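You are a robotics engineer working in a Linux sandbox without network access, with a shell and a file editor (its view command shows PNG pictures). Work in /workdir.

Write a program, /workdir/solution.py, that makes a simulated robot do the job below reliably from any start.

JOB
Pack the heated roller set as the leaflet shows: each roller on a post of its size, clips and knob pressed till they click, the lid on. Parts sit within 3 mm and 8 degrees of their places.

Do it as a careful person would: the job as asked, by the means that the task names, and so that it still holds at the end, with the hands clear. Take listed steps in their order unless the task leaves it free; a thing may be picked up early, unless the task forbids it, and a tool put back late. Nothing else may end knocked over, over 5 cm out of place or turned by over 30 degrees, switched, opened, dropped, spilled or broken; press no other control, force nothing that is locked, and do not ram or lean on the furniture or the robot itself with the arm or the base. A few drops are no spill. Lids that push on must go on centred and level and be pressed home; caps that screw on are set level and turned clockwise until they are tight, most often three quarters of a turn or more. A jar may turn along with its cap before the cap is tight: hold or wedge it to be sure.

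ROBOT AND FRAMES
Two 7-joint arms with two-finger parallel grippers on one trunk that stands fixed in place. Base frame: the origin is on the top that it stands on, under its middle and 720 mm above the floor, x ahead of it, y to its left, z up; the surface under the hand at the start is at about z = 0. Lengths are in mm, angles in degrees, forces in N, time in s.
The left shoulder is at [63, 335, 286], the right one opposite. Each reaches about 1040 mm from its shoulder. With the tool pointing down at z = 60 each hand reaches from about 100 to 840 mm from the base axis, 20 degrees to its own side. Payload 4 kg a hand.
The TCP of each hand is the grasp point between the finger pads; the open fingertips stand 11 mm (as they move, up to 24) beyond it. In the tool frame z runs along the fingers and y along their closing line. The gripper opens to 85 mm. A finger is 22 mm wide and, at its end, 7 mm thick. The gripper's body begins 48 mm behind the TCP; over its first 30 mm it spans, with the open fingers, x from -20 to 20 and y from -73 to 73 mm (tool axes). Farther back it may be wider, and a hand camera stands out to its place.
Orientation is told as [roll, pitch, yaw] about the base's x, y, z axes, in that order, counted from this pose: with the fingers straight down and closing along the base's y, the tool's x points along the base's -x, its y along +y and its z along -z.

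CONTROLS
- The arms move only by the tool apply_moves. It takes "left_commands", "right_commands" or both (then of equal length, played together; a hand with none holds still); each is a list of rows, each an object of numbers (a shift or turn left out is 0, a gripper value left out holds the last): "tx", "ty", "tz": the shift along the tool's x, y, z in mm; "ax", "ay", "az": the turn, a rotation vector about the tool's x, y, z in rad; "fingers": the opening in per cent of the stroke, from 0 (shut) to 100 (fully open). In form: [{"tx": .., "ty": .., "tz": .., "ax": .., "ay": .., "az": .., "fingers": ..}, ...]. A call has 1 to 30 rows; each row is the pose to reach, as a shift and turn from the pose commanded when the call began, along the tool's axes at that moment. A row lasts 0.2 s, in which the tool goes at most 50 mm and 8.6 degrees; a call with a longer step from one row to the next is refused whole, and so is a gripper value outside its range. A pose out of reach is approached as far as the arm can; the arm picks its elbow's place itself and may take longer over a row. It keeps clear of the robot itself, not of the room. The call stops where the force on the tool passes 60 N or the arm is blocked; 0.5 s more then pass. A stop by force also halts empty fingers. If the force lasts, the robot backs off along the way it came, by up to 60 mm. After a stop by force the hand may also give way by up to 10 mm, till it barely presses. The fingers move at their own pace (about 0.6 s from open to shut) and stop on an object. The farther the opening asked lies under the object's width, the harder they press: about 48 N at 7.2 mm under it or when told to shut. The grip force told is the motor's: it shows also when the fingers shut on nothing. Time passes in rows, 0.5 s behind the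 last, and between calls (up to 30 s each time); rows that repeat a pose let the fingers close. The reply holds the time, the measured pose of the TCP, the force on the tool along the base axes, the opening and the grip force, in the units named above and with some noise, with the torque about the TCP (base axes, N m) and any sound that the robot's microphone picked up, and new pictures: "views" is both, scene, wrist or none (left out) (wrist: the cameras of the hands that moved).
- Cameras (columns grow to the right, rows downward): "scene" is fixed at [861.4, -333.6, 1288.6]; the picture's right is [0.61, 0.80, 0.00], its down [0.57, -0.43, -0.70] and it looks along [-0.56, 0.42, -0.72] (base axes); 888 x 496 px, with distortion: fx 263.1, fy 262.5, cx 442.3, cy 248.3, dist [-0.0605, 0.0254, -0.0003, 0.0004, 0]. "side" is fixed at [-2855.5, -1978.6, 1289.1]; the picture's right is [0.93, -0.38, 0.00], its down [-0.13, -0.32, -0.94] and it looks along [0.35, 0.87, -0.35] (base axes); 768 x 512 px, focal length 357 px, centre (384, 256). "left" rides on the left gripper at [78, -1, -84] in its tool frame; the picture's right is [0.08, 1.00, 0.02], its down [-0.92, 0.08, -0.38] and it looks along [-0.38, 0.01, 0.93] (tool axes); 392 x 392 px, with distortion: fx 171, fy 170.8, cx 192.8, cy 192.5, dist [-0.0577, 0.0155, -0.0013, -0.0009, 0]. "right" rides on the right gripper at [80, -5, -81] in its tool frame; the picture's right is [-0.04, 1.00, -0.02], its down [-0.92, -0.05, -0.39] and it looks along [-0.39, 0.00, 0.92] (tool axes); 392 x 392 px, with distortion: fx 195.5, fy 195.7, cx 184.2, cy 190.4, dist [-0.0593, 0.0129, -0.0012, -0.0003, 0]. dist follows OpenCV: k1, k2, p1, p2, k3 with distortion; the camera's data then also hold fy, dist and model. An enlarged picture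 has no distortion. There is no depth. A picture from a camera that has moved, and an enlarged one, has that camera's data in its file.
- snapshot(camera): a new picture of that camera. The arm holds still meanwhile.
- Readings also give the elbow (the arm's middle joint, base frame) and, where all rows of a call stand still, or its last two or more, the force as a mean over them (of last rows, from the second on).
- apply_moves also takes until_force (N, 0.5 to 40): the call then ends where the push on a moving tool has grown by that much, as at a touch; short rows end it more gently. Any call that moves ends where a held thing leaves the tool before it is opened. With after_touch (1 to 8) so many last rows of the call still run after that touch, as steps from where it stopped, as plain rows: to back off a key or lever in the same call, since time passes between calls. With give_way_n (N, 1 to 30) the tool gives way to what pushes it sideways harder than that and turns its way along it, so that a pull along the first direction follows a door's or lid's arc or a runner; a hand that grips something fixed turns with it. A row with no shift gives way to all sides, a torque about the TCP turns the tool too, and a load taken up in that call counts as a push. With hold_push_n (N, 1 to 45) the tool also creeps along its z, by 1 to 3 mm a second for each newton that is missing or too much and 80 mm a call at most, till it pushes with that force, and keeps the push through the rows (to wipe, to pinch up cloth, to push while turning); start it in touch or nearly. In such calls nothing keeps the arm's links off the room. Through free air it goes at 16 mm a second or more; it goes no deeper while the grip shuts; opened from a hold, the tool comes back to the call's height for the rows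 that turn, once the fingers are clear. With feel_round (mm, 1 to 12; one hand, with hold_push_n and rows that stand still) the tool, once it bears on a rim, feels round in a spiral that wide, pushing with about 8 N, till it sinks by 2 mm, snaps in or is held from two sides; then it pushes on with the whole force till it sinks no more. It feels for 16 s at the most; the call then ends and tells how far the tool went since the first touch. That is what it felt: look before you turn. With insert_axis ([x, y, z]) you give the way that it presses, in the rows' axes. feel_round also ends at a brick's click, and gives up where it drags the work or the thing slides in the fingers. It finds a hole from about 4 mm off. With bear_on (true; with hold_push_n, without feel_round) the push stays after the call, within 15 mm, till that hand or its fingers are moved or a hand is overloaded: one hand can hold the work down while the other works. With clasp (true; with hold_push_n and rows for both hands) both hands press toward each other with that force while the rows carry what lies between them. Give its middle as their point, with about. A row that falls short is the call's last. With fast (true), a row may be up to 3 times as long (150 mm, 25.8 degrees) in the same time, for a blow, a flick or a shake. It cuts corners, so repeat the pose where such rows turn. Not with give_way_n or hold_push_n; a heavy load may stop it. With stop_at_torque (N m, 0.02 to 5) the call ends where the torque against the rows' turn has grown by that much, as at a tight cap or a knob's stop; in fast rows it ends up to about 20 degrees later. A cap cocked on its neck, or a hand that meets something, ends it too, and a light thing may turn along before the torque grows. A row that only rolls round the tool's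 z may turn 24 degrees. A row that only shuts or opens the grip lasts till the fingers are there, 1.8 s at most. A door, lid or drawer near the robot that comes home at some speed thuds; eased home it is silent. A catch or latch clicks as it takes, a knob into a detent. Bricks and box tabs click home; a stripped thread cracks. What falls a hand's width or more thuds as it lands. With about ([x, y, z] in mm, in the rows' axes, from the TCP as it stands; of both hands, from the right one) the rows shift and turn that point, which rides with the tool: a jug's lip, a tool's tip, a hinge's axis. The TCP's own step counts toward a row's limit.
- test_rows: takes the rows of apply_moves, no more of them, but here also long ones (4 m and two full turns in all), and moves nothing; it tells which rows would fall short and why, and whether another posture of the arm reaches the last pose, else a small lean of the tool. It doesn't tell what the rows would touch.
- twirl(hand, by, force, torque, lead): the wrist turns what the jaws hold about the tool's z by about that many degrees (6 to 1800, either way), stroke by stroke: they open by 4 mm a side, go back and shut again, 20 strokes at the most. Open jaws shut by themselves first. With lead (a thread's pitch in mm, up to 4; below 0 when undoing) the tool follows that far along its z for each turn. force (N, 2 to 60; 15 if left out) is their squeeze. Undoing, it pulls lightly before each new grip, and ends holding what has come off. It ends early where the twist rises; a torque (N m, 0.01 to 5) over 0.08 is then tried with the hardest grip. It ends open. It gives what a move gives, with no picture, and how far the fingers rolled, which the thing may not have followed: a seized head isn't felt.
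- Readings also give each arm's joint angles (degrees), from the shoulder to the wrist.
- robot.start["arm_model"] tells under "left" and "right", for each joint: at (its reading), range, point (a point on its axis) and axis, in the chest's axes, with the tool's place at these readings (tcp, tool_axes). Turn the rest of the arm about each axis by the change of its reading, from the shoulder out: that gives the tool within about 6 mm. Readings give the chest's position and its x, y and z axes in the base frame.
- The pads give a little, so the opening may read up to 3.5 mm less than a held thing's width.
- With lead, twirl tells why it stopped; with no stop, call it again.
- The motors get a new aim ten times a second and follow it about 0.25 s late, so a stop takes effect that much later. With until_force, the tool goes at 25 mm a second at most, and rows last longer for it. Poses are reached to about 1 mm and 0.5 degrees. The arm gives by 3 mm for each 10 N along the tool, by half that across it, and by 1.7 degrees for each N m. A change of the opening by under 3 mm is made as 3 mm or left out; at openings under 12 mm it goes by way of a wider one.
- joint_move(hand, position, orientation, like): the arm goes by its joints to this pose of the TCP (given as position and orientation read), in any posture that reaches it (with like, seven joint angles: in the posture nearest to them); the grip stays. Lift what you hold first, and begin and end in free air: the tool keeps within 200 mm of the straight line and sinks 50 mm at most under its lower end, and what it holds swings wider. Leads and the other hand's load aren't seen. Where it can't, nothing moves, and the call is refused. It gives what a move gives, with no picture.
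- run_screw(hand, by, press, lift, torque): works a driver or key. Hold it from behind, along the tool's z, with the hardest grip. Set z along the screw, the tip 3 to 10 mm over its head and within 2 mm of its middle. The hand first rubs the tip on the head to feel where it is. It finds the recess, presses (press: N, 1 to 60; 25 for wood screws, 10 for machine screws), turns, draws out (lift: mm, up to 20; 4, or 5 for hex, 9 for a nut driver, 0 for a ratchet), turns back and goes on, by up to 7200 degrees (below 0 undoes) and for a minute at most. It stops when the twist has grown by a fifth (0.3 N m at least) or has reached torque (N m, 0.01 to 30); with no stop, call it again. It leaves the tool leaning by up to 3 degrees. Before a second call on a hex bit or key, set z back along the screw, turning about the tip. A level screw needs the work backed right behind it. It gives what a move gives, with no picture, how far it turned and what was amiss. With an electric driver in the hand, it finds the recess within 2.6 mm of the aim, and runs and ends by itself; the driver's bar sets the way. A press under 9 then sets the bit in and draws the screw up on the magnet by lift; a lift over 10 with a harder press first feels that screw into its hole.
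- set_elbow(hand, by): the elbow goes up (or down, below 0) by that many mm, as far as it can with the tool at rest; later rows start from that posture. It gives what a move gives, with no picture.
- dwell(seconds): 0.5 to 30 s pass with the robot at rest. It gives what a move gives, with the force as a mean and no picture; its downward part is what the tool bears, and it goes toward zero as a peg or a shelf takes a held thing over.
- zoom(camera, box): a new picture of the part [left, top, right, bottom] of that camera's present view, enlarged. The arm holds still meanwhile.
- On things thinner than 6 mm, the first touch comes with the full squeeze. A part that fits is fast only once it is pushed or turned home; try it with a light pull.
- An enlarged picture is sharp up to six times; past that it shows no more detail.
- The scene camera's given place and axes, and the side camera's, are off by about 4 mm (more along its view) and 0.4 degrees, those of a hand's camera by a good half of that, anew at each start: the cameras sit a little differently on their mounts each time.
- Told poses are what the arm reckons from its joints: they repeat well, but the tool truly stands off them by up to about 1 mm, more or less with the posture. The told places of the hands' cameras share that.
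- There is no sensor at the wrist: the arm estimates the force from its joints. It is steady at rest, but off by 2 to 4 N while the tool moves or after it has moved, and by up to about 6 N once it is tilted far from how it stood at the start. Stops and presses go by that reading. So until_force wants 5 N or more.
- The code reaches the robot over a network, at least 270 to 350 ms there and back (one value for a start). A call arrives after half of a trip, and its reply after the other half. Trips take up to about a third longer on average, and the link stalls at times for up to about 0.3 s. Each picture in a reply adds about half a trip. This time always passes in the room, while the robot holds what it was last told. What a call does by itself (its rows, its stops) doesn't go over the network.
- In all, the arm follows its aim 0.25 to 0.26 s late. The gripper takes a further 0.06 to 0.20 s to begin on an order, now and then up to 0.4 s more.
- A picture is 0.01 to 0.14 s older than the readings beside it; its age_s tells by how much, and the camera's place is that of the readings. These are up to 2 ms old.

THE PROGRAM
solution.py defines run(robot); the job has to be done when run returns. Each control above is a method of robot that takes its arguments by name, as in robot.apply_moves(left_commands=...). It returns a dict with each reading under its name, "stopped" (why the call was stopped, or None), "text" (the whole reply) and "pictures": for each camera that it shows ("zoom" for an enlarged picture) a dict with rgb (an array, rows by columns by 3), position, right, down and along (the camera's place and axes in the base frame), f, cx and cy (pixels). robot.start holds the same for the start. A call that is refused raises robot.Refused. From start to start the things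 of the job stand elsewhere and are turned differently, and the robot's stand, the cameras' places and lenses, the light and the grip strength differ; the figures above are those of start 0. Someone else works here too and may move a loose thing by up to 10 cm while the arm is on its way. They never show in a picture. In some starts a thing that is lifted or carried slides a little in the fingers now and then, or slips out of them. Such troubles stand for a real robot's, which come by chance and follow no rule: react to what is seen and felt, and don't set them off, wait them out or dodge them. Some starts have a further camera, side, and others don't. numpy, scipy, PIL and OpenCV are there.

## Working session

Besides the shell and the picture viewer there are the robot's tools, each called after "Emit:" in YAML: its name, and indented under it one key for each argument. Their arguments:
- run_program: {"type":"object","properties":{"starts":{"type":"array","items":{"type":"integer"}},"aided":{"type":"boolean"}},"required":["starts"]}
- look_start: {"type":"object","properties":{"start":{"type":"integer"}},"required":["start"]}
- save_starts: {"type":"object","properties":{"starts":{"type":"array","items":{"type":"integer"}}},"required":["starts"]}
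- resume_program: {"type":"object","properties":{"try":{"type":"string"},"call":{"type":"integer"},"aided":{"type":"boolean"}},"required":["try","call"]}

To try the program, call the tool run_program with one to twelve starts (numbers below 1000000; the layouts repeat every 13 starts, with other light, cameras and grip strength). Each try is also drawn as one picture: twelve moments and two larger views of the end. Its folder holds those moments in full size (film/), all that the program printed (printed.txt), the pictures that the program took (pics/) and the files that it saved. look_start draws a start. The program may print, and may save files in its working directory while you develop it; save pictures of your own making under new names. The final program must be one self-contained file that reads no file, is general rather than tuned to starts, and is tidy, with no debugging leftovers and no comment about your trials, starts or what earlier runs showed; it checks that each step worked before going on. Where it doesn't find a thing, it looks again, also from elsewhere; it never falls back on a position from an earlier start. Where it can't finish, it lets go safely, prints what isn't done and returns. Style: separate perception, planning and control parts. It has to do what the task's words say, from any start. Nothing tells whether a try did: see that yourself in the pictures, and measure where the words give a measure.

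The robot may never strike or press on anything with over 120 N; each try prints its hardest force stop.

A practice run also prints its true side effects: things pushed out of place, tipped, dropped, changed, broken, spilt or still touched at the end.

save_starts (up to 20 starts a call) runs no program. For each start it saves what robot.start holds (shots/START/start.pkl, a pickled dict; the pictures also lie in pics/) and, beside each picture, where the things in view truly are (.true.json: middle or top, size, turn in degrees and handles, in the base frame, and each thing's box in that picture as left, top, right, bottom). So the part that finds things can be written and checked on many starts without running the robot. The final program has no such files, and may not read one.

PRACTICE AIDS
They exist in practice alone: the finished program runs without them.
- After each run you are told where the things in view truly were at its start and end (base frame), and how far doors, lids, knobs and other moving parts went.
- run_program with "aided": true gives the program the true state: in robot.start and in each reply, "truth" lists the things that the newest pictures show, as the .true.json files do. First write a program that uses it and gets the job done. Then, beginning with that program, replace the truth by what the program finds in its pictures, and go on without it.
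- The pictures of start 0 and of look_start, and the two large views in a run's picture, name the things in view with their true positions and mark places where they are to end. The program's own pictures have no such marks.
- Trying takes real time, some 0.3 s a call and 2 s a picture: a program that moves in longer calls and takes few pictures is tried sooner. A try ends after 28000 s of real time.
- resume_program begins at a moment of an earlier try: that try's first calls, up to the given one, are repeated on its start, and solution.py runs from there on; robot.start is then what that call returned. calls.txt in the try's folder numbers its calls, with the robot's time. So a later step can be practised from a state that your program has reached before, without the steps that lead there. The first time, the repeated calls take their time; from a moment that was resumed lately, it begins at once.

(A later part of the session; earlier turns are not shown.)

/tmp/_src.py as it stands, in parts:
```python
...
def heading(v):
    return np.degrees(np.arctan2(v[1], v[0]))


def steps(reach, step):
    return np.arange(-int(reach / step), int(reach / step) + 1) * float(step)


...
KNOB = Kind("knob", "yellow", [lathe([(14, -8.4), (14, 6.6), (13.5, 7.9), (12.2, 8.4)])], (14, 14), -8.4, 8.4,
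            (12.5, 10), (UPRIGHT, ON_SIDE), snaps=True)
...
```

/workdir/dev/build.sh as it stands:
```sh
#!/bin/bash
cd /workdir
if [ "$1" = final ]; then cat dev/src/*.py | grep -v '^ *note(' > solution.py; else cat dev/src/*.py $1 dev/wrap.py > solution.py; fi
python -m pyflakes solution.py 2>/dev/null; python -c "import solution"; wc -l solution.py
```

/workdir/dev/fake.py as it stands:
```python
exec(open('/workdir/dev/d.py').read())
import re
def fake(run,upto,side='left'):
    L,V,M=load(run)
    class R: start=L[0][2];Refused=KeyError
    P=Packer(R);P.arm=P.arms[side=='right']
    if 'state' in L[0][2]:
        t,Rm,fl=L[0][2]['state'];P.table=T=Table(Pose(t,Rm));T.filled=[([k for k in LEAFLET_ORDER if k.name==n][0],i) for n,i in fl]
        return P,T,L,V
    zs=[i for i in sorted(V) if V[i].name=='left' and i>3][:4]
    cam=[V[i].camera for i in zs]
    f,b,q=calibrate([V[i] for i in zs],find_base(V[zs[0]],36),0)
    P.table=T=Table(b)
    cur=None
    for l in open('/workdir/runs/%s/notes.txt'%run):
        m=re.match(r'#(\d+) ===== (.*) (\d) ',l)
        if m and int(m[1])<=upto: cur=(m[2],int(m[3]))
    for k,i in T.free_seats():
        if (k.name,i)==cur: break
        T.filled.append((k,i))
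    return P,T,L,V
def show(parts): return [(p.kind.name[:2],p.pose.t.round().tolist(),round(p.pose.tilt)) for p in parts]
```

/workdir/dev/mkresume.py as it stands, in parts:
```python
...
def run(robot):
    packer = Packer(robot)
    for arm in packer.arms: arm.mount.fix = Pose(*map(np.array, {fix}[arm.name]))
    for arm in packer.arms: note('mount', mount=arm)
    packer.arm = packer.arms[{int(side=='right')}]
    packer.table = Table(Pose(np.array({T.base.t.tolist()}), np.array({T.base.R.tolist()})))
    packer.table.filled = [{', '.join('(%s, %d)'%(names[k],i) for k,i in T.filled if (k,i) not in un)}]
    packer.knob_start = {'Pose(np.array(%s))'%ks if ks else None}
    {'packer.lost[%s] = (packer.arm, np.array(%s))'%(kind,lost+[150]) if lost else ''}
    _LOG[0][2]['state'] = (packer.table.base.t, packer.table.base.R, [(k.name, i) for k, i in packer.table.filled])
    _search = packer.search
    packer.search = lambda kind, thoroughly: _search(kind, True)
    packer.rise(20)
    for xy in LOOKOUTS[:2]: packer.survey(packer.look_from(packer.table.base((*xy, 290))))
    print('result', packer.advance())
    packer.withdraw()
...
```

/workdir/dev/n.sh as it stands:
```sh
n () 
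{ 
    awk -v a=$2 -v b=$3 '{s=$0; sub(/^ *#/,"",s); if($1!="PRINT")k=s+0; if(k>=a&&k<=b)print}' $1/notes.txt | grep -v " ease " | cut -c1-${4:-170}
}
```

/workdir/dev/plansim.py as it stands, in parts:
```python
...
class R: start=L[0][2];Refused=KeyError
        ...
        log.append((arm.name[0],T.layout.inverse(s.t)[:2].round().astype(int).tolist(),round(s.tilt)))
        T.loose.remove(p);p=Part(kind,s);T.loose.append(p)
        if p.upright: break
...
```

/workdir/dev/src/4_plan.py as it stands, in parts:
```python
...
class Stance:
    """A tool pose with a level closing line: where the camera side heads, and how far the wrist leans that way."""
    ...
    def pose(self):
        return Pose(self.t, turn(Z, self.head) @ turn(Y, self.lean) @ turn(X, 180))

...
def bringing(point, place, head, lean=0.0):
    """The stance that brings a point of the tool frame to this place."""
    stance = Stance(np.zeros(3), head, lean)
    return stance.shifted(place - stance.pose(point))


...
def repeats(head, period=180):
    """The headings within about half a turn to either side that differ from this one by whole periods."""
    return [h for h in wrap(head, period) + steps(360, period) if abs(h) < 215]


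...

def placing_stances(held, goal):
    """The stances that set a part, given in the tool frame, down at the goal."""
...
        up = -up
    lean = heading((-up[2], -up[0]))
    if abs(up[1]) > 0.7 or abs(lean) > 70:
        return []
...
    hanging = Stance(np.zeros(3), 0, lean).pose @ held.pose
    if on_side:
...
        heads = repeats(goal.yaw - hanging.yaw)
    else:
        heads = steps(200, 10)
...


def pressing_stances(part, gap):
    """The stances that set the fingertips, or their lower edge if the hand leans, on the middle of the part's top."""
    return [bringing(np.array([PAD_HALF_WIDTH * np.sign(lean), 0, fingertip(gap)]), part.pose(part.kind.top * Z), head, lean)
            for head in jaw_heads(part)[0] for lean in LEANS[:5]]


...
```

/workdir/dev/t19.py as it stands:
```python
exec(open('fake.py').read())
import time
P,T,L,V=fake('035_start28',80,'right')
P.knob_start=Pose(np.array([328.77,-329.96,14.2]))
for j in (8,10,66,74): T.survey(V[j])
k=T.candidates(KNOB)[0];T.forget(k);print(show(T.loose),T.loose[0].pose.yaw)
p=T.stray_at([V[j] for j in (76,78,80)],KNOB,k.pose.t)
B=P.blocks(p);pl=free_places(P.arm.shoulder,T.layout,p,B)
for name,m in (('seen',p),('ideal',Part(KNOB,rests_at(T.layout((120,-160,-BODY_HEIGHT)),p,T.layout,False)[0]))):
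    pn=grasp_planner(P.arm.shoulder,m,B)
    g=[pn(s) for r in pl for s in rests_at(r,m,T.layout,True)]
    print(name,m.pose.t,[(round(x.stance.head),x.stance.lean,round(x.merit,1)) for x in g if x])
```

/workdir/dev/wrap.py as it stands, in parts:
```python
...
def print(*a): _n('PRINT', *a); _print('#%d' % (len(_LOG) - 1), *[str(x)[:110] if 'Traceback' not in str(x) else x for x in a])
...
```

```bash
cd /workdir/dev; python - <<'E'
f='src/4_plan.py';s=open(f).read()
i=s.index('def placing_stances');j=s.index('def pressing_stances')
print(s[i:j])
s=s[:i]+'''def placing_stances(held, goal):
    """The stances that set a part, given in the tool frame, down at the goal."""
    kind, up, place, on_side = held.kind, held.pose.R @ goal.R[2], goal.t, 45 < goal.tilt < 135
    rolls = on_side and not kind.jaws
    if rolls and abs(held.pose.R[1, 2]) < 0.7:
        up = np.cross(held.pose.R[:, 2], Y)
    if (rolls or kind.bore) and up[2] > 0:      # a round part may lie on any side, and a roller's ends are alike
        up = -up
    lean = heading((-up[2], -up[0]))
    if abs(up[1]) > 0.7 or abs(lean) > 70:
        return []
    if kind is KNOB and isinstance(goal, Spot) and goal.tilt < 45:      # set on its edge, it tips the rest of the way
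        short = lean - np.clip(lean, -30, 30)
        lean, place = lean - short, place + kind.half[0] * abs(np.sin(np.radians(short))) * Z
    hanging = Stance(np.zeros(3), 0, lean).pose @ held.pose
    if on_side:
        heads = repeats(heading(goal.R[:, 2]) - heading(hanging.R[:, 2]), 180 if kind.bore else 360)
    elif kind.jaws and (goal.tilt > 45 or not isinstance(goal, Spot)):
        heads = repeats(goal.yaw - hanging.yaw)
    else:
        heads = steps(200, 10)
    return [bringing(held.pose.t, place, head, lean) for head in heads]


'''+s[j:]
open(f,'w').write(s)
E
./build.sh; timeout 100 python t19.py | tail -2 | cut -c1-260
sed -i 's/T.loose.remove(p);p=Part(kind,s);/T.loose.remove(p);p=Part(kind,Pose(s.t+rng.normal(0,1,3)*(1,1,.5),turn(Z,rng.normal(0,4))@s.R@turn(Z,0 if kind.jaws else rng.uniform(0,360))));/' plansim.py
(timeout 440 python plansim.py KNOB 1 > /tmp/a.txt 2>&1 &) ; timeout 440 python plansim.py KNOB 5 > /tmp/b.txt 2>&1; sleep 5; cat /tmp/a.txt /tmp/b.txt
```

```text
def placing_stances(held, goal):
    """The stances that set a part, given in the tool frame, down at the goal."""
    up = held.pose.R @ goal.R[2]
    if held.kind.bore and up[2] > 0:        # a roller's ends are alike
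        up = -up
    lean = heading((-up[2], -up[0]))
    if abs(up[1]) > 0.7 or abs(lean) > 70:
        return []
    hanging = Stance(np.zeros(3), 0, lean).pose @ held.pose
    if 45 < goal.tilt < 135:
        heads = repeats(heading(goal.R[:, 2]) - heading(hanging.R[:, 2]), 180 if held.kind.bore else 360)
    elif held.kind.jaws and (goal.tilt > 45 or not isinstance(goal, Spot)):
        heads = repeats(goal.yaw - hanging.yaw)
    else:
        heads = steps(200, 10)
    return [bringing(held.pose.t, goal.t, head, lean) for head in heads]



2179 solution.py
seen [446.63  41.52  16.38] [(-40, 40, np.float64(-0.4)), (90, -45, np.float64(-0.6)), (-40, 40, np.float64(1.9)), (-40, 40, np.float64(1.4)), (-40, 40, np.float64(1.4)), (90, -45, np.float64(-0.6))]
ideal [446.38  40.83  14.71] [(-40, 40, np.float64(-0.1)), (-40, 40, np.float64(2.2)), (-40, 40, np.float64(2.1)), (-40, 40, np.float64(2.1))]
030_start26 [377. 162.] True [180, ('r', [40, -220], 90), ('r', [40, -220], 0)] 4
030_start27 [295. 153.] True [180, ('r', [120, -160], 90), ('r', [120, -220], 90), ('r', [120, -220], 0)] 5
030_start28 [308. 185.] True [90, ('r', [20, -200], 90), ('r', [20, -200], 0)] 2
030_start31 [373. 169.] True [180, ('r', [-20, -200], 90), ('r', [-20, -200], 0)] 3
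030_start34 [360. 207.] True [180, ('r', [0, -200], 90), ('r', [0, -200], 0)] 4
030_start38 [304. 132.] True [90, ('r', [100, -200], 90), ('r', [100, -200], 0)] 1
022_start3 [309. 179.] True [90, ('r', [20, -200], 90), ('r', [20, -200], 0)] 2
022_start6 [300. 147.] True [90, ('r', [100, -200], 0)] 1
030_start26 [377. 162.] True [90, ('r', [40, -220], 0)] 1
030_start27 [295. 153.] True [180, ('r', [40, -200], 90), ('r', [100, -200], 0)] 2
030_start28 [308. 185.] True [90, ('r', [20, -200], 0)] 1
030_start31 [373. 169.] True [90, ('r', [-20, -200], 0)] 1
030_start34 [360. 207.] True [180, ('r', [-40, -200], 90), ('r', [-40, -200], 0)] 3
030_start38 [304. 132.] True [90, ('r', [100, -200], 0)] 1
022_start3 [309. 179.] True [180, ('r', [20, -200], 90), ('r', [20, -200], 0)] 2
022_start6 [300. 147.] True [90, ('r', [100, -200], 0)] 1
022_start9 [391. 125.] True [180, ('r', [40, -200], 90), ('r', [40, -200], 0)] 3
016_start10 [305. 146.] True [90, ('r', [100, -200], 90), ('r', [100, -200], 0)] 1
10 10
```

```bash
cd /workdir/dev; tail -3 /tmp/a.txt; python mkresume.py 031_start28 652 right KNOB 0 | tail -2; sed -i 's/^    packer.rise(20)/    packer.arm.clicks = 4\n    packer.rise(20)/' exp_r.py; ./build.sh dev/exp_r.py
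```

```text
022_start9 [391. 125.] True [90, ('r', [40, -200], 0)] 0
016_start10 [305. 146.] True [90, ('r', [100, -200], 90), ('r', [100, -200], 0)] 1
10 10
2199 solution.py
```

Emit:
resume_program:
  try: "031_start28"
  call: 652
  aided: true

```text
start 28: the program ran to its end; ended at 1544 s after 109 calls; force stops 0; side effects: none; picture: runs/037_start28/film.png
truly, at the start (base frame, mm): jumbo heated roller middle [217.0, 439.0, 35.0], turned 169.0 degrees; jumbo heated roller middle [297.0, 357.0, 35.0], turned -168.0 degrees; jumbo heated roller middle [320.0, 465.0, 35.0], turned 168.0 degrees; jumbo heated roller middle [374.0, 475.0, 35.0], turned 32.0 degrees; large heated roller middle [218.0, 345.0, 35.0], turned -12.0 degrees; large heated roller middle [268.0, 440.0, 35.0], turned 163.0 degrees; large heated roller middle [353.0, 353.0, 35.0], turned 125.0 degrees; large heated roller middle [396.0, 345.0, 35.0], turned 154.0 degrees; small heated roller middle [200.0, 398.0, 35.0], turned 42.0 degrees; small heated roller middle [299.0, 413.0, 35.0], turned -164.0 degrees; small heated roller middle [335.0, 421.0, 35.0], turned -151.0 degrees; small heated roller middle [384.0, 407.0, 35.0], turned 143.0 degrees; roller set lid middle [428.0, -197.0, 51.0], turned 98.0 degrees; butterfly clip middle [278.0, -122.0, 22.0], turned 109.0 degrees; butterfly clip middle [309.0, -164.0, 26.0], turned 97.0 degrees; butterfly clip middle [300.0, -216.0, 22.0], turned 103.0 degrees
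truly, at the end (base frame, mm): jumbo heated roller middle [356.0, 163.0, 71.0], turned 99.0 degrees; jumbo heated roller middle [349.0, 218.0, 71.0], turned 118.0 degrees; jumbo heated roller middle [342.0, 274.0, 71.0], turned -2.0 degrees; jumbo heated roller middle [362.0, 107.0, 71.0], turned -38.0 degrees; large heated roller middle [292.0, 267.0, 71.0], turned -13.0 degrees; large heated roller middle [299.0, 212.0, 71.0], turned 162.0 degrees; large heated roller middle [307.0, 156.0, 71.0], turned 165.0 degrees; large heated roller middle [313.0, 100.0, 71.0], turned 156.0 degrees; small heated roller middle [249.0, 263.0, 71.0], turned 87.0 degrees; small heated roller middle [263.0, 151.0, 71.0], turned -161.0 degrees; small heated roller middle [256.0, 207.0, 71.0], turned -171.0 degrees; small heated roller middle [270.0, 95.0, 71.0], turned 143.0 degrees; roller set lid middle [476.0, -198.0, 51.0], turned 97.0 degrees; butterfly clip middle [210.0, 137.0, 64.0], turned 97.0 degrees; butterfly clip middle [194.0, 269.0, 64.0], turned 97.0 degrees; butterfly clip middle [199.0, 225.0, 64.0], turned 97.0 degrees
#106 result True
```

```bash
cd /workdir/runs; . ../dev/n.sh; n 037_start28 0 110 150 | grep "aside\|take\|heard\|fits\|seated\|pressed\|socket"; cd ..; cp -r dev/src dev/src_bak7; dev/build.sh final; grep -n "note(\|_LOG\|truth\|open(" solution.py; awk 'length>126' solution.py | wc -l; cat dev/src/2_see.py | grep -v '^ *note('
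```

```text
#14 socket 0.457 1.0
#18 socket 0.457 1.0
#18 aside knob [ 342.25 -250.45   15.99] 178.845 [352.07 -11.18  14.71] 180.0
#20 take knob [ 342.25 -250.41   14.06] [-0.    0.05 -1.93] 15.549 178.845 1.0 grasp 10.0 0 13.34
#33 socket 0.632 1.0
#37 socket 0.632 1.0
#41 socket 0.628 1.0
#45 socket 0.626 1.0
#45 aside knob [352.99 -11.38  15.91] 178.503 [352.07 -11.18  20.31] 90.0
#47 take knob [352.97 -11.41  14.22] [-0.02 -0.03 -1.69] 70.16 178.503 0.933 grasp 180.0 -53 -0.998
#64 socket 0.015 -1.0
#68 socket -0.009 1.0
#68 aside knob [351.77 -10.39  18.6 ] 89.224 [352.07 -11.18  14.71] 0.0
#70 take knob [351.64 -10.3   20.04] [-0.13  0.1   1.44] -263.245 89.224 0.942 grasp -83.806 -27 4.809
#83 socket 0.005 1.0
#85 take knob [359.3  -10.87  13.97] [-0.03  0.   -0.75] -0.0 0.0 0.942 grasp 0.0 0 15.64
   #102 1531s heard: snap
#102 pressed 25 5 [217.3  74.8  82.9] [-1.7 -5.8 25.5]
#106 seated? 0.983 0.795
#106 fits? knob [-0.15  0.83  0.07] 0.0 -0.0 0.07
2120 solution.py
0


# ======================================================================================
# Perception
# ======================================================================================

def camera_pose(picture):
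    u, _, vt = np.linalg.svd(np.c_[picture["right"], picture["down"], picture["along"]])
    return Pose(np.array(picture["position"], float), u @ vt)


@dataclass
class Mount:
    """A hand camera's place on the tool as told, and the correction that calibration finds."""
    told: Pose
    fix: Pose = field(default_factory=Pose)


def ramp(values, low, high):
    return np.clip((values - low) / (high - low), 0, 1)


def contrast(image, span):
    """By how much each pixel exceeds the median of the square of span pixels round it."""
    coarse = cv2.resize(image, None, fx=13 / span, fy=13 / span, interpolation=cv2.INTER_AREA)
    return image - cv2.resize(median_filter(coarse, 13), image.shape[::-1])


class View:
    """A picture of a hand camera with its geometry."""

    def __init__(self, picture, mount, gap):
        self.rgb = np.asarray(picture["rgb"], np.float32)
        self.size = np.array(self.rgb.shape[1::-1])
        self.focal = np.array([picture["f"], picture.get("fy", picture["f"])], float)
        self.centre = np.array([picture["cx"], picture["cy"]]) - 0.5
        self.dist = np.array(picture.get("dist", np.zeros(5)), float)
        self.told, self.gap = camera_pose(picture), gap
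        self.tool = self.told @ mount.told.inverse
        self.camera = self.told @ mount.fix
        self._tints = None

    def project(self, points):
        camera = self.camera
        q = (np.asarray(points, float) - camera.t) @ camera.R
        depth = np.maximum(q[..., 2], 1.0)
        x, y = q[..., 0] / depth, q[..., 1] / depth
        k1, k2, p1, p2, k3 = self.dist
        r = np.minimum(x * x + y * y, 4.0)
        g = 1 + r * (k1 + r * (k2 + r * k3))
        bent = [x * g + 2 * p1 * x * y + p2 * (r + 2 * x * x), y * g + p1 * (r + 2 * y * y) + 2 * p2 * x * y]
        return np.stack(bent, -1) * self.focal + self.centre

    def on_level(self, pixels, z):
        """Where the rays of these pixels meet the level z."""
        flat = ((np.asarray(pixels, float) - self.centre) / self.focal).reshape(-1, 1, 2)
        flat = cv2.undistortPoints(flat, np.eye(3), self.dist).reshape(-1, 2)
        camera = self.camera
        rays = np.c_[flat, np.ones(len(flat))] @ camera.R.T
        return camera.t + rays * ((z - camera.t[2]) / np.minimum(rays[:, 2:], -0.05))

    def mm_per_pixel(self, point):
        return self.camera.inverse(point)[2] / self.focal[0]

    def shows(self, pixels, margin=0):
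        return ((pixels >= margin) & (pixels <= self.size - 1 - margin)).all(-1)

    def lookup(self, image, points, outside=0.0):
        pixels = self.project(points)
        at = np.clip(np.rint(pixels), 0, self.size - 1).astype(int)
        return np.where(self.shows(pixels), image[at[..., 1], at[..., 0]], outside)

    def cover(self, pieces, grow=0):
        """The mask of the pixels that these convex bodies cover."""
        mask = np.zeros(self.rgb.shape[:2], np.uint8)
        for piece in pieces:
            corners = np.clip(self.project(piece), -4000, 4000)
            cv2.fillConvexPoly(mask, cv2.convexHull(np.rint(corners * 8).astype(np.int32)), 1, shift=3)
        return cv2.dilate(mask, np.ones((2 * grow + 1,) * 2, np.uint8)) > 0

    def hand_cover(self, grow=2):
        return self.cover([self.tool(lattice(*box)) for box in hand_boxes(self.gap)[:-2]], grow)

    def tints(self):
        """Log brightness, magenta against green and red against blue, all relative to the greys."""
        if self._tints is None:
            r, g, b = np.moveaxis(np.log(cv2.GaussianBlur(self.rgb, (0, 0), 0.7) + 12), 2, 0)
            maps = [(r + g + b) / 3, (r + b) / 2 - g, r - b]
            grey = (maps[0] > 4.1) & (maps[0] < 5.5) & (abs(maps[1]) < 0.17) & (abs(maps[2]) < 0.25)
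            grey &= ~self.hand_cover()
            if grey.mean() < 0.02:
                grey[:] = True
            self._tints = [m - np.median(m[grey]) for m in maps]
        return self._tints

    def crispness(self, mm_per_pixel=2.0):
        """How sharply the brightness changes at each pixel. Things are crisp, patches of light and shade are not."""
        light = self.tints()[0]
        return abs(light - cv2.GaussianBlur(light, (0, 0), max(1.5, 2.7 / mm_per_pixel)))

    def likeness(self, colour, mm_per_pixel=2.0):
        """How much each pixel looks like that colour, from 0 to 1. Plum and white go by their surroundings."""
        light, magenta, warm = self.tints()
        if colour == "pink":
            return ramp(magenta, 0.06, 0.14) * ramp(light, -0.5, -0.25)
        if colour == "purple":
            return ramp(magenta, 0.08, 0.2) * ramp(light, 0.1, -0.2)
        if colour == "teal":
            return ramp(warm, -0.2, -0.45)
        if colour == "yellow":
            return ramp(warm, 0.15, 0.4) * ramp(magenta, -0.05, -0.14)
        if colour == "plum":
            return ramp(contrast(magenta - 0.3 * light, 170 / mm_per_pixel), 0.05, 0.13) * ramp(magenta, 0.03, 0.09)
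        grey = ramp(np.hypot(magenta, warm / 2), 0.22, 0.16)
        return grey if colour == "grey" else grey * ramp(contrast(light + warm / 2, 65 / mm_per_pixel), 0.04, 0.16)


# ---- model edges: each is a pair of arrays, points and the directions of the edge at them ----

def join(edges):
    edges = list(edges)
    return np.vstack([e[0] for e in edges]), np.vstack([e[1] for e in edges])


def line_edge(a, b, spacing=4.0):
    a, b = np.array(a, float), np.array(b, float)
    n = max(2, int(np.linalg.norm(b - a) / spacing))
    return a + (b - a) * (np.arange(n)[:, None] + 0.5) / n, np.tile(unit(b - a), (n, 1))


def circle_edge(centre, radius, n=32):
    spokes = lathe([(1, 0)], n)
    return np.array(centre) + radius * spokes, np.cross(Z, spokes)


def outline(view, pieces, n=120):
    """The silhouette of a union of convex bodies. It runs clockwise in the picture."""
    hulls = []
    for piece in pieces:
        pixels = view.project(piece).astype(np.float32)
        order = cv2.convexHull(pixels, returnPoints=False).ravel()
        hulls.append((piece[order], pixels[order]))
    spacing = max(cv2.arcLength(cv2.convexHull(np.vstack([h[1] for h in hulls])), True) / n, 1e-3)
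    edges = []
    for corners, pixels in hulls:
        run = np.r_[0, np.cumsum(np.linalg.norm(np.roll(pixels, -1, 0) - pixels, axis=1))]
        at = np.arange(spacing / 2, run[-1], spacing)
        i = np.searchsorted(run, at) - 1
        sides = (np.roll(corners, -1, 0) - corners)[i]
        points = corners[i] + sides * ((at - run[i]) / (run[i + 1] - run[i]))[:, None]
        free, seen = np.ones(len(points), bool), view.project(points)
        for _, other in hulls:
            if other is not pixels:
                along, off = unit(np.roll(other, -1, 0) - other), seen[:, None] - other
                free &= (along[:, 0] * off[..., 1] - along[:, 1] * off[..., 0] < -0.2).any(1)
        edges.append((points[free], unit(sides[free])))
    return join(edges)


def unhidden(view, edges, hidden):
    free = ~view.lookup(hidden, edges[0], True).astype(bool)
    return edges[0][free], edges[1][free]


def part_edges(view, kind, pose):
    """A part's silhouette, its creases and, of a roller, the two circles of the end that faces the camera."""
    edges = [outline(view, [pose(p) for p in kind.pieces])]
    eye, coarseness = pose.inverse(view.camera.t), view.mm_per_pixel(pose.t)
    if kind.bore and abs(eye[2]) > kind.top + 15:
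        for radius in (kind.bore, kind.half[0]):
            points, ways = circle_edge(np.sign(eye[2]) * kind.top * Z, radius, 40)
            edges.append((pose(points), ways @ pose.R.T))
    for a, b, side in kind.creases:
        length = np.linalg.norm(np.subtract(b, a))
        if unit(eye - a) @ side > 0.3 and length > 25 * coarseness:
            edges.append(line_edge(pose(a), pose(b), max(length / 15, 1.3)))
    return join(edges)


def base_edges(view, pose):
    """Where bare metal meets the purple body: round the plate, on the rail and on the pin."""
    eye, (a, b) = pose.inverse(view.camera.t), PLATE_HALF
    edges = []
    for side in (1, -1):
        z = RIM_HEIGHT * (side * eye[0] > a)
        edges.append(line_edge((side * a, 3 - b, z), (side * a, b - 3, z)))
        z = RIM_HEIGHT * (side * eye[1] > b)
        edges.append(line_edge((3 - a, side * b, z), (a - 3, side * b, z)))
    near = np.sign(eye[0] - RAIL_X)
    for y in SLOTS_Y:
        x = RAIL_X - near * 1.6
        edges.append(line_edge((x, y - 10, RAIL_HEIGHT), (x, y + 10, RAIL_HEIGHT), 2))
    points, ways = join(edges)
    return join([(pose(points), ways @ pose.R.T), outline(view, [pose(lathe(PIN_PROFILE, 24) + PIN)], 20)])


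def post_pieces(pose):
    return [pose(lathe([(kind.bore, 0), (kind.bore, POST_HEIGHT)], 12) + seat.t * (1, 1, 0))
            for kind in POST_ROWS for seat in SEATS[kind]]


def post_edges(pose):
    """The rims of the posts' tops."""
    return join(circle_edge(pose(seat.t * (1, 1, 0) + POST_HEIGHT * Z), pose.s * (kind.bore - POST_TAPER), 16)
                for kind in POST_ROWS for seat in SEATS[kind])


def roller_top_edges(pose, packed):
    """The inner and outer rims of the packed rollers, which are given in the base's frame."""
    return [circle_edge((pose @ part.pose)(part.kind.top * Z), pose.s * radius, 16)
            for part in packed if part.kind.bore for radius in (part.kind.bore, part.kind.half[0])]


def finger_edges(view):
    """The edges of the pads that the hand's own camera sees best."""
    y, tip, w = view.gap / 2, fingertip(view.gap), PAD_HALF_WIDTH
    points, ways = join(edge for side in (1, -1) for edge in (
        line_edge((w - 3, side * y, tip), (3 - w, side * y, tip), 1.5),
        line_edge((-w, side * y, tip - 3), (-w, side * y, tip - 24), 1.5),
        line_edge((w, side * (y + 2), tip - PAD_LENGTH), (w, side * (y + 6), tip - PAD_LENGTH), 0.7)))
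    return view.tool(points), ways @ view.tool.R.T


# ---- fitting models to pictures ----

def match_edges(view, edges, reach):
    """Looks for the picture's edge within reach (pixels) across each model edge.

    Gives the points that found one, how far off it is (pixels), and the gradient of that
    distance for a shift of the point.
    """
    points, ways = edges
    pixels = view.project(points)
    along = unit(view.project(points + 0.1 * ways) - pixels)
    across = along[:, ::-1] * (-1, 1)
    offsets = steps(reach + 2, 0.25)
    grid = (pixels[:, None, None] + offsets[:, None, None] * across[:, None, None]
            + np.array([-1.0, 0.0, 1.0])[:, None] * along[:, None, None])
    profile = np.stack([map_coordinates(view.rgb[..., c], [grid[..., 1], grid[..., 0]], order=1,
                                        mode="nearest").mean(2) for c in range(3)], -1)
    slope = 4 * np.linalg.norm(gaussian_filter1d(profile, 2.5, axis=1, order=1), axis=2)
    before, peak, after = slope[:, 7:-9], slope[:, 8:-8], slope[:, 9:-7]
    offsets = offsets[8:-8]
    merit = np.where((peak >= before) & (peak > after), peak, 0) * np.exp(-0.5 * (offsets / reach) ** 2)
    at = np.arange(len(points)), merit.argmax(1)
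    miss = offsets[at[1]] + 0.125 * (before[at] - after[at]) / (before[at] - 2 * peak[at] + after[at] - 1e-9)
    found = (merit[at] > 0) & (peak[at] > 4.5) & view.shows(pixels, 3)
    gradient = np.stack([((view.project(points + 0.01 * e) - pixels) * across).sum(1) * 100 for e in (X, Y, Z)], 1)
    return points[found], miss[found], gradient[found]


def motion_terms(points, gradient, origin, axes):
    """How the misses change with a shift along, and a turn about, the axes, and with the scale."""
    arms = points - origin
    return np.c_[gradient @ axes, np.radians(np.cross(arms, gradient) @ axes), (arms * gradient).sum(1)]


def solve_robustly(terms, miss, leeway, so_far, reach):
    """The step that best explains the misses, heedless of outliers; leeway is each unknown's prior spread."""
    stiffness = (0.6 / np.maximum(leeway, 1e-6)) ** 2
    step = np.zeros(len(stiffness))
    for spread in np.geomspace(reach / 1.5, max(0.45, reach / 6), 10):
        weight = 1 / (1 + ((miss - terms @ step) / spread) ** 2) ** 2
        step = np.linalg.solve(terms.T @ (terms * weight[:, None]) + np.diag(stiffness),
                               terms.T @ (weight * miss) - stiffness * so_far)
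    return step


def agreement(view, edges, tolerance=1.0):
    """The share of the model's edges that the picture bears out."""
    if len(edges[0]) < 12:
        return 0.0
    return float((abs(match_edges(view, edges, 1.5 + tolerance)[1]) < tolerance).sum() / len(edges[0]))


def fit_pose(views, edges_of, pose, leeway, reaches, tolerance, axes=np.eye(3)):
    """Draws a pose onto the edges in the views. Gives it with the share of edges that agree within the tolerance."""
    leeway, so_far = np.r_[leeway, 0.0], np.zeros(7)
    for reach in reaches:
        points, miss, gradient = map(np.concatenate, zip(*(match_edges(v, edges_of(v, pose), reach) for v in views)))
        step = solve_robustly(motion_terms(points, gradient, pose.t, axes), miss, leeway, so_far, reach)
        pose, so_far = pose.nudged(step, axes), so_far + step
    return pose, min(agreement(v, edges_of(v, pose), max(0.8, tolerance / v.mm_per_pixel(pose.t))) for v in views)


def best_match(view, image, probes_of, poses, shifts):
    """Of all these poses under all these shifts, the one whose weighted probes score highest."""
    best = (-np.inf, None)
    for pose in poses:
        points, weights = probes_of(pose)
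        scores = view.lookup(image, points + shifts[:, None]) @ weights
        if scores.max() > best[0]:
            best = (scores.max(), pose.shifted(shifts[scores.argmax()]))
    return best[1], best[0]


def blobs(mask, least):
    """The pixels of each patch of the mask with at least so many, the largest first."""
    count, labels, stats, _ = cv2.connectedComponentsWithStats(mask.astype(np.uint8))
    order = sorted(range(1, count), key=lambda i: -stats[i, cv2.CC_STAT_AREA])
    return [np.argwhere(labels == i)[:, ::-1] for i in order if stats[i, cv2.CC_STAT_AREA] >= least]


# ---- the base and the cameras' calibration ----

def visible_base_edges(pose, packed=(), in_front=()):
    """A function that gives the edges of the base and its packed rollers, less what is hidden."""
    masks = {}

    def edges_of(view, at):
        if view not in masks:
            above = view.cover(in_front, 2) | view.hand_cover()
            parts = above | view.cover([pose(piece) for part in packed for piece in part.pieces], 2)
            masks[view] = above, parts, parts | view.cover(post_pieces(pose), 2)
        above, parts, posts = masks[view]
        return join([unhidden(view, edges, above) for edges in roller_top_edges(at, packed)]
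                    + [unhidden(view, post_edges(at), parts), unhidden(view, base_edges(view, at), posts)])
    return edges_of


def fit_base(view, guess, slack, packed=(), in_front=()):
    """The base near where it is thought to be (within slack), and how well it fits."""
    widest = max(2.0, 1.5 * slack / view.mm_per_pixel(guess.t))
    return fit_pose([view], visible_base_edges(guess, packed, in_front), guess,
                    slack * np.array([1, 1, 0.5, 0, 0, 0.2]), np.geomspace(widest, 1.5, 4), 0.7)


def find_base(view, level, scale=1.0, packed=()):
    """Searches the picture for the base, with its plate at about that level and these parts packed on it."""
    grid = lattice(np.arange(-142, 100, 7), steps(143, 11))
    x, y = grid[:, 0], abs(grid[:, 1])
    frame = (x > BODY_X[0]) & (x < BODY_X[1]) & (y < BODY_Y[1]) & ((abs(x) > PLATE_HALF[0]) | (y > PLATE_HALF[1]))
    weights = np.where(frame, 1 / frame.sum(), -1 / (~frame).sum())
    purple = view.likeness("purple")

    def probes_of(pose):
        return pose(grid), weights

    for pixels in blobs(purple > 0.5, 400)[:2]:
        middle = view.on_level(pixels, level).mean(0)
        poses = [Pose(middle, turn(Z, a), scale) for a in range(0, 360, 8)]
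        pose, _ = best_match(view, purple, probes_of, poses, lattice(steps(96, 8), steps(64, 8)))
        for reach in (8, 2):
            poses = [Pose(view.on_level(view.project(pose.t), pose.t[2] + dz)[0], turn(Z, a) @ pose.R, scale)
                     for a in steps(0.75 * reach, reach / 4) for dz in steps(3 * reach, reach)]
            pose, score = best_match(view, purple, probes_of, poses, lattice(*[steps(reach, reach / 4)] * 2))
        for slack in (5.0, 3.0):
            pose, quality = fit_base(view, pose, slack, packed)
        if score > 0.4 and quality > 0.5:
            return pose
    return None


def calibrate(views, base, scale_leeway):
    """Finds how a camera sits on its mount, from views of its own fingers and of the base from several sides.

    Gives the camera's correction, the base's pose and scale, and the share of edges that agree.
    """
    fix = Pose()
    leeway = np.array([10, 10, 10, 0, 0, 3, scale_leeway, 3, 3, 5, 0.4, 0.4, 0.4])
    so_far = np.zeros(len(leeway))
    for reach in (12, 9, 6, 4, 3, 2, 1.5):
        edges_of, terms, misses = visible_base_edges(base), [], []
        for view in views:
            view.camera = view.told @ fix
            for edges, on_base in ((edges_of(view, base), 1), (finger_edges(view), 0)):
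                points, miss, gradient = match_edges(view, edges, reach)
                terms.append(np.c_[on_base * motion_terms(points, gradient, base.t, np.eye(3)),
                                   -motion_terms(points, gradient, view.camera.t, view.camera.R)[:, :6]])
                misses.append(miss)
        step = solve_robustly(np.vstack(terms), np.concatenate(misses), leeway, so_far, reach)
        base, so_far = base.nudged(step[:7], np.eye(3)), so_far + step
        fix = fix.nudged(step[7:], fix.R)
    return fix, base, min(agreement(view, edges_of(view, base)) for view in views)
```

Emit:
run_program:
  starts: [3902,3903,3904,3907,3910,3911]

```text
start 3902: the program ran to its end; ended at 773 s after 387 calls; force stops 0; side effects: none; picture: runs/038_start3902/film.png
truly, at the start (base frame, mm): jumbo heated roller middle [217.0, 439.0, 35.0], turned 169.0 degrees; jumbo heated roller middle [297.0, 357.0, 35.0], turned -168.0 degrees; jumbo heated roller middle [320.0, 465.0, 35.0], turned 168.0 degrees; jumbo heated roller middle [374.0, 475.0, 35.0], turned 32.0 degrees; large heated roller middle [218.0, 345.0, 35.0], turned -12.0 degrees; large heated roller middle [268.0, 440.0, 35.0], turned 163.0 degrees; large heated roller middle [353.0, 353.0, 35.0], turned 125.0 degrees; large heated roller middle [396.0, 345.0, 35.0], turned 154.0 degrees; small heated roller middle [200.0, 398.0, 35.0], turned 42.0 degrees; small heated roller middle [299.0, 413.0, 35.0], turned -164.0 degrees; small heated roller middle [335.0, 421.0, 35.0], turned -151.0 degrees; small heated roller middle [384.0, 407.0, 35.0], turned 143.0 degrees; roller set lid middle [428.0, -197.0, 51.0], turned 98.0 degrees; butterfly clip middle [278.0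, -122.0, 22.0], turned 109.0 degrees; butterfly clip middle [309.0, -164.0, 26.0], turned 97.0 degrees; butterfly clip middle [300.0, -216.0, 22.0], turned 103.0 degrees
truly, at the end (base frame, mm): jumbo heated roller middle [343.0, 273.0, 71.0], turned 104.0 degrees; jumbo heated roller middle [349.0, 219.0, 71.0], turned 162.0 degrees; jumbo heated roller middle [356.0, 162.0, 71.0], turned 159.0 degrees; jumbo heated roller middle [363.0, 107.0, 71.0], turned 32.0 degrees; large heated roller middle [293.0, 268.0, 71.0], turned -12.0 degrees; large heated roller middle [300.0, 212.0, 71.0], turned 159.0 degrees; large heated roller middle [307.0, 156.0, 71.0], turned 164.0 degrees; large heated roller middle [313.0, 101.0, 71.0], turned 158.0 degrees; small heated roller middle [249.0, 263.0, 71.0], turned 52.0 degrees; small heated roller middle [269.0, 95.0, 71.0], turned -158.0 degrees; small heated roller middle [255.0, 207.0, 71.0], turned -155.0 degrees; small heated roller middle [263.0, 151.0, 71.0], turned 144.0 degrees; roller set lid middle [309.0, 185.0, 87.0], turned 97.0 degrees; butterfly clip middle [205.0, 182.0, 64.0], turned 97.0 degrees; butterfly clip middle [194.0, 270.0, 64.0], turned 97.0 degrees; butterfly clip middle [199.0, 226.0, 64.0], turned 97.0 degrees
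The set is packed.

start 3903: the program ran to its end; ended at 748 s after 385 calls; force stops 0; side effects: none; picture: runs/038_start3903/film.png
truly, at the start (base frame, mm): jumbo heated roller middle [215.0, 437.0, 32.0], turned 56.0 degrees; jumbo heated roller middle [285.0, 362.0, 32.0], turned -69.0 degrees; jumbo heated roller middle [342.0, 457.0, 32.0], turned 170.0 degrees; jumbo heated roller middle [391.0, 470.0, 32.0], turned -12.0 degrees; large heated roller middle [210.0, 354.0, 32.0], turned 26.0 degrees; large heated roller middle [259.0, 467.0, 32.0], turned -5.0 degrees; large heated roller middle [359.0, 350.0, 32.0], turned 91.0 degrees; large heated roller middle [401.0, 352.0, 32.0], turned 116.0 degrees; small heated roller middle [227.0, 391.0, 32.0], turned 178.0 degrees; small heated roller middle [267.0, 416.0, 32.0], turned -147.0 degrees; small heated roller middle [322.0, 417.0, 32.0], turned -85.0 degrees; small heated roller middle [409.0, 408.0, 32.0], turned 154.0 degrees; roller set lid middle [435.0, -200.0, 47.0], turned 98.0 degrees; butterfly clip middle [309.0, -130.0, 23.0], turned -83.0 degrees; butterfly clip middle [315.0, -178.0, 23.0], turned 97.0 degrees; butterfly clip middle [321.0, -226.0, 23.0], turned -83.0 degrees
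truly, at the end (base frame, mm): jumbo heated roller middle [344.0, 269.0, 68.0], turned -34.0 degrees; jumbo heated roller middle [351.0, 213.0, 68.0], turned -98.0 degrees; jumbo heated roller middle [358.0, 158.0, 68.0], turned 120.0 degrees; jumbo heated roller middle [365.0, 102.0, 68.0], turned -12.0 degrees; large heated roller middle [294.0, 262.0, 68.0], turned -24.0 degrees; large heated roller middle [302.0, 207.0, 68.0], turned -6.0 degrees; large heated roller middle [309.0, 151.0, 68.0], turned 69.0 degrees; large heated roller middle [316.0, 95.0, 68.0], turned 114.0 degrees; small heated roller middle [251.0, 256.0, 68.0], turned 179.0 degrees; small heated roller middle [258.0, 200.0, 68.0], turned -148.0 degrees; small heated roller middle [273.0, 89.0, 68.0], turned -84.0 degrees; small heated roller middle [265.0, 145.0, 68.0], turned 174.0 degrees; roller set lid middle [310.0, 179.0, 83.0], turned 97.0 degrees; butterfly clip middle [195.0, 263.0, 60.0], turned -82.0 degrees; butterfly clip middle [212.0, 131.0, 60.0], turned 97.0 degrees; butterfly clip middle [207.0, 175.0, 60.0], turned -83.0 degrees
The set is packed.

start 3904: the program ran to its end; ended at 756 s after 385 calls; force stops 0; side effects: none; picture: runs/038_start3904/film.png
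truly, at the start (base frame, mm): jumbo heated roller middle [223.0, 446.0, 41.0], turned -6.0 degrees; jumbo heated roller middle [276.0, 351.0, 41.0], turned 108.0 degrees; jumbo heated roller middle [349.0, 458.0, 41.0], turned 72.0 degrees; jumbo heated roller middle [405.0, 470.0, 41.0], turned 28.0 degrees; large heated roller middle [214.0, 364.0, 41.0], turned 80.0 degrees; large heated roller middle [304.0, 459.0, 41.0], turned 148.0 degrees; large heated roller middle [348.0, 354.0, 41.0], turned 175.0 degrees; large heated roller middle [402.0, 348.0, 41.0], turned -80.0 degrees; small heated roller middle [232.0, 403.0, 41.0], turned 169.0 degrees; small heated roller middle [295.0, 407.0, 41.0], turned 115.0 degrees; small heated roller middle [339.0, 401.0, 41.0], turned -176.0 degrees; small heated roller middle [436.0, 409.0, 41.0], turned 117.0 degrees; roller set lid middle [414.0, -229.0, 56.0], turned 94.0 degrees; butterfly clip middle [289.0, -138.0, 33.0], turned 94.0 degrees; butterfly clip middle [292.0, -188.0, 33.0], turned -86.0 degrees; butterfly clip middle [296.0, -237.0, 33.0], turned -86.0 degrees
truly, at the end (base frame, mm): jumbo heated roller middle [348.0, 263.0, 77.0], turned -107.0 degrees; jumbo heated roller middle [352.0, 207.0, 77.0], turned 80.0 degrees; jumbo heated roller middle [360.0, 95.0, 77.0], turned 69.0 degrees; jumbo heated roller middle [357.0, 150.0, 77.0], turned -7.0 degrees; large heated roller middle [298.0, 259.0, 77.0], turned 51.0 degrees; large heated roller middle [310.0, 91.0, 77.0], turned 150.0 degrees; large heated roller middle [303.0, 203.0, 77.0], turned -158.0 degrees; large heated roller middle [306.0, 147.0, 77.0], turned -79.0 degrees; small heated roller middle [254.0, 256.0, 77.0],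 turned 167.0 degrees; small heated roller middle [262.0, 144.0, 77.0], turned 113.0 degrees; small heated roller middle [266.0, 88.0, 77.0], turned -175.0 degrees; small heated roller middle [259.0, 201.0, 77.0], turned 166.0 degrees; roller set lid middle [310.0, 176.0, 92.0], turned 94.0 degrees; butterfly clip middle [200.0, 266.0, 69.0], turned 94.0 degrees; butterfly clip middle [206.0, 178.0, 69.0], turned -86.0 degrees; butterfly clip middle [203.0, 222.0, 69.0], turned -86.0 degrees
The set is packed.

start 3907: the program ran to its end; ended at 809 s after 414 calls; force stops 0; side effects: none; picture: runs/038_start3907/film.png
truly, at the start (base frame, mm): jumbo heated roller middle [229.0, 434.0, 35.0], turned 166.0 degrees; jumbo heated roller middle [306.0, 354.0, 35.0], turned 57.0 degrees; jumbo heated roller middle [368.0, 448.0, 35.0], turned 59.0 degrees; jumbo heated roller middle [442.0, 462.0, 35.0], turned -152.0 degrees; large heated roller middle [248.0, 360.0, 35.0], turned 150.0 degrees; large heated roller middle [292.0, 448.0, 35.0], turned 39.0 degrees; large heated roller middle [361.0, 358.0, 35.0], turned 77.0 degrees; large heated roller middle [419.0, 349.0, 35.0], turned -96.0 degrees; small heated roller middle [269.0, 412.0, 35.0], turned -27.0 degrees; small heated roller middle [332.0, 406.0, 35.0], turned -74.0 degrees; small heated roller middle [368.0, 400.0, 35.0], turned -37.0 degrees; small heated roller middle [427.0, 418.0, 35.0], turned -174.0 degrees; roller set lid middle [423.0, -232.0, 51.0], turned 93.0 degrees; butterfly clip middle [299.0, -141.0, 27.0], turned 93.0 degrees; butterfly clip middle [302.0, -190.0, 27.0], turned -87.0 degrees; butterfly clip middle [305.0, -239.0, 27.0], turned 93.0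 degrees
truly, at the end (base frame, mm): jumbo heated roller middle [363.0, 259.0, 71.0], turned 126.0 degrees; jumbo heated roller middle [366.0, 203.0, 71.0], turned 28.0 degrees; jumbo heated roller middle [373.0, 92.0, 71.0], turned 101.0 degrees; jumbo heated roller middle [370.0, 148.0, 71.0], turned 128.0 degrees; large heated roller middle [312.0, 256.0, 71.0], turned 151.0 degrees; large heated roller middle [320.0, 144.0, 71.0], turned 28.0 degrees; large heated roller middle [316.0, 200.0, 71.0], turned 47.0 degrees; large heated roller middle [324.0, 88.0, 71.0], turned -97.0 degrees; small heated roller middle [269.0, 254.0, 71.0], turned -26.0 degrees; small heated roller middle [279.0, 85.0, 71.0], turned -73.0 degrees; small heated roller middle [276.0, 141.0, 71.0], turned -37.0 degrees; small heated roller middle [273.0, 198.0, 71.0], turned -172.0 degrees; roller set lid middle [323.0, 172.0, 87.0], turned 94.0 degrees; butterfly clip middle [217.0, 220.0, 64.0], turned 94.0 degrees; butterfly clip middle [220.0, 175.0, 64.0], turned -87.0 degrees; butterfly clip middle [214.0, 264.0, 64.0], turned 93.0 degrees
Setback with the jumbo roller: the jumbo roller has moved
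The set is packed.

start 3910: the program ran to its end; ended at 724 s after 398 calls; force stops 0; side effects: none; picture: runs/038_start3910/film.png
truly, at the start (base frame, mm): jumbo heated roller middle [260.0, 423.0, 39.0], turned 88.0 degrees; jumbo heated roller middle [312.0, 329.0, 39.0], turned -154.0 degrees; jumbo heated roller middle [381.0, 429.0, 39.0], turned 140.0 degrees; jumbo heated roller middle [444.0, 408.0, 39.0], turned 77.0 degrees; large heated roller middle [234.0, 318.0, 39.0], turned -10.0 degrees; large heated roller middle [323.0, 433.0, 39.0], turned -107.0 degrees; large heated roller middle [375.0, 311.0, 39.0], turned 71.0 degrees; large heated roller middle [446.0, 299.0, 39.0], turned 83.0 degrees; small heated roller middle [264.0, 358.0, 39.0], turned -38.0 degrees; small heated roller middle [325.0, 378.0, 39.0], turned -11.0 degrees; small heated roller middle [391.0, 365.0, 39.0], turned -8.0 degrees; small heated roller middle [428.0, 363.0, 39.0], turned 31.0 degrees; roller set lid middle [377.0, -255.0, 55.0], turned 87.0 degrees; butterfly clip middle [262.0, -157.0, 31.0], turned -90.0 degrees; butterfly clip middle [261.0, -205.0, 31.0], turned -90.0 degrees; butterfly clip middle [261.0, -254.0, 31.0], turned -90.0 degrees
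truly, at the end (base frame, mm): jumbo heated roller middle [352.0, 231.0, 75.0], turned 48.0 degrees; jumbo heated roller middle [351.0, 118.0, 75.0], turned -144.0 degrees; jumbo heated roller middle [350.0, 62.0, 75.0], turned 140.0 degrees; jumbo heated roller middle [351.0, 174.0, 75.0], turned -3.0 degrees; large heated roller middle [302.0, 231.0, 75.0], turned -11.0 degrees; large heated roller middle [300.0, 63.0, 75.0], turned -111.0 degrees; large heated roller middle [300.0, 118.0, 75.0], turned 50.0 degrees; large heated roller middle [301.0, 175.0, 75.0], turned 133.0 degrees; small heated roller middle [257.0, 232.0, 75.0], turned -38.0 degrees; small heated roller middle [256.0, 63.0, 75.0], turned -12.0 degrees; small heated roller middle [257.0, 119.0, 75.0], turned -8.0 degrees; small heated roller middle [256.0, 175.0, 75.0], turned 30.0 degrees; roller set lid middle [305.0, 147.0, 91.0], turned 89.0 degrees; butterfly clip middle [203.0, 246.0, 68.0], turned -90.0 degrees; butterfly clip middle [203.0, 201.0, 68.0], turned -90.0 degrees; butterfly clip middle [202.0, 157.0, 68.0], turned -90.0 degrees
The set is packed.

start 3911: the program ran to its end; ended at 778 s after 402 calls; force stops 0; side effects: none; picture: runs/038_start3911/film.png
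truly, at the start (base frame, mm): jumbo heated roller middle [245.0, 410.0, 40.0], turned 116.0 degrees; jumbo heated roller middle [286.0, 317.0, 40.0], turned -67.0 degrees; jumbo heated roller middle [385.0, 406.0, 40.0], turned 71.0 degrees; jumbo heated roller middle [432.0, 424.0, 40.0], turned 80.0 degrees; large heated roller middle [236.0, 320.0, 40.0], turned 118.0 degrees; large heated roller middle [329.0, 419.0, 40.0], turned 40.0 degrees; large heated roller middle [362.0, 322.0, 40.0], turned -152.0 degrees; large heated roller middle [429.0, 322.0, 40.0], turned 5.0 degrees; small heated roller middle [229.0, 360.0, 40.0], turned 81.0 degrees; small heated roller middle [326.0, 353.0, 40.0], turned 139.0 degrees; small heated roller middle [361.0, 366.0, 40.0], turned 107.0 degrees; small heated roller middle [426.0, 362.0, 40.0], turned -101.0 degrees; roller set lid middle [367.0, -277.0, 55.0], turned 87.0 degrees; butterfly clip middle [252.0, -176.0, 32.0], turned -92.0 degrees; butterfly clip middle [250.0, -225.0, 32.0], turned -92.0 degrees; butterfly clip middle [249.0, -274.0, 32.0], turned -93.0 degrees
truly, at the end (base frame, mm): jumbo heated roller middle [349.0, 215.0, 76.0], turned 138.0 degrees; jumbo heated roller middle [347.0, 160.0, 76.0], turned -37.0 degrees; jumbo heated roller middle [346.0, 103.0, 76.0], turned 99.0 degrees; jumbo heated roller middle [345.0, 47.0, 76.0], turned 80.0 degrees; large heated roller middle [299.0, 217.0, 76.0], turned 158.0 degrees; large heated roller middle [295.0, 49.0, 76.0], turned 40.0 degrees; large heated roller middle [296.0, 105.0, 76.0], turned -112.0 degrees; large heated roller middle [298.0, 161.0, 76.0], turned 55.0 degrees; small heated roller middle [255.0, 218.0, 76.0], turned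 80.0 degrees; small heated roller middle [253.0, 162.0, 76.0], turned 139.0 degrees; small heated roller middle [252.0, 107.0, 76.0], turned 111.0 degrees; small heated roller middle [250.0, 50.0, 76.0], turned -101.0 degrees; roller set lid middle [302.0, 133.0, 91.0], turned 88.0 degrees; butterfly clip middle [202.0, 234.0, 68.0], turned -91.0 degrees; butterfly clip middle [201.0, 189.0, 68.0], turned -91.0 degrees; butterfly clip middle [198.0, 100.0, 68.0], turned -91.0 degrees
The set is packed.
```

```bash
cd /workdir; cat dev/ends.py; python dev/ends.py 038 3; ls runs/038_start3902; head -5 runs/038_start3902/calls.txt; grep -c -i "snap\b\|click" runs/038_*/calls.txt; ls runs/038_start3902/pics | tail -24 | tr '\n' ' '
```

```text
# montage of each run's last views: knob seated, lid seated
exec(open('/workdir/dev/d.py').read())
ims=[]
for run in sorted(glob.glob('/workdir/runs/%s_*'%sys.argv[1])):
    f=sorted(glob.glob(run+'/pics/*.png'))
    for g in (f[-1],):
        im=cv2.imread(g);cv2.putText(im,run.split('_')[-1],(4,16),0,0.55,(0,255,255),2);ims.append(im)
sheet(ims,int(sys.argv[2]))
calls.txt
film
film.png
pics
printed.txt
solution.py
1 6.0 s joint_move
2 15.9 s joint_move
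3 21.9 s apply_moves
4 22.2 s snapshot
5 28.8 s apply_moves
runs/038_start3902/calls.txt:0
runs/038_start3903/calls.txt:0
runs/038_start3904/calls.txt:0
runs/038_start3907/calls.txt:0
runs/038_start3910/calls.txt:0
runs/038_start3911/calls.txt:0
388_zoom.json 388_zoom.png 389_zoom.json 389_zoom.png 391_zoom.json 391_zoom.png 407_zoom.json 407_zoom.png 410_right.json 410_right.png 413_zoom.json 413_zoom.png 415_zoom.json 415_zoom.png 420_zoom.json 420_zoom.png 421_zoom.json 421_zoom.png 423_zoom.json 423_zoom.png 428_zoom.json 428_zoom.png 431_zoom.json 431_zoom.png 
```

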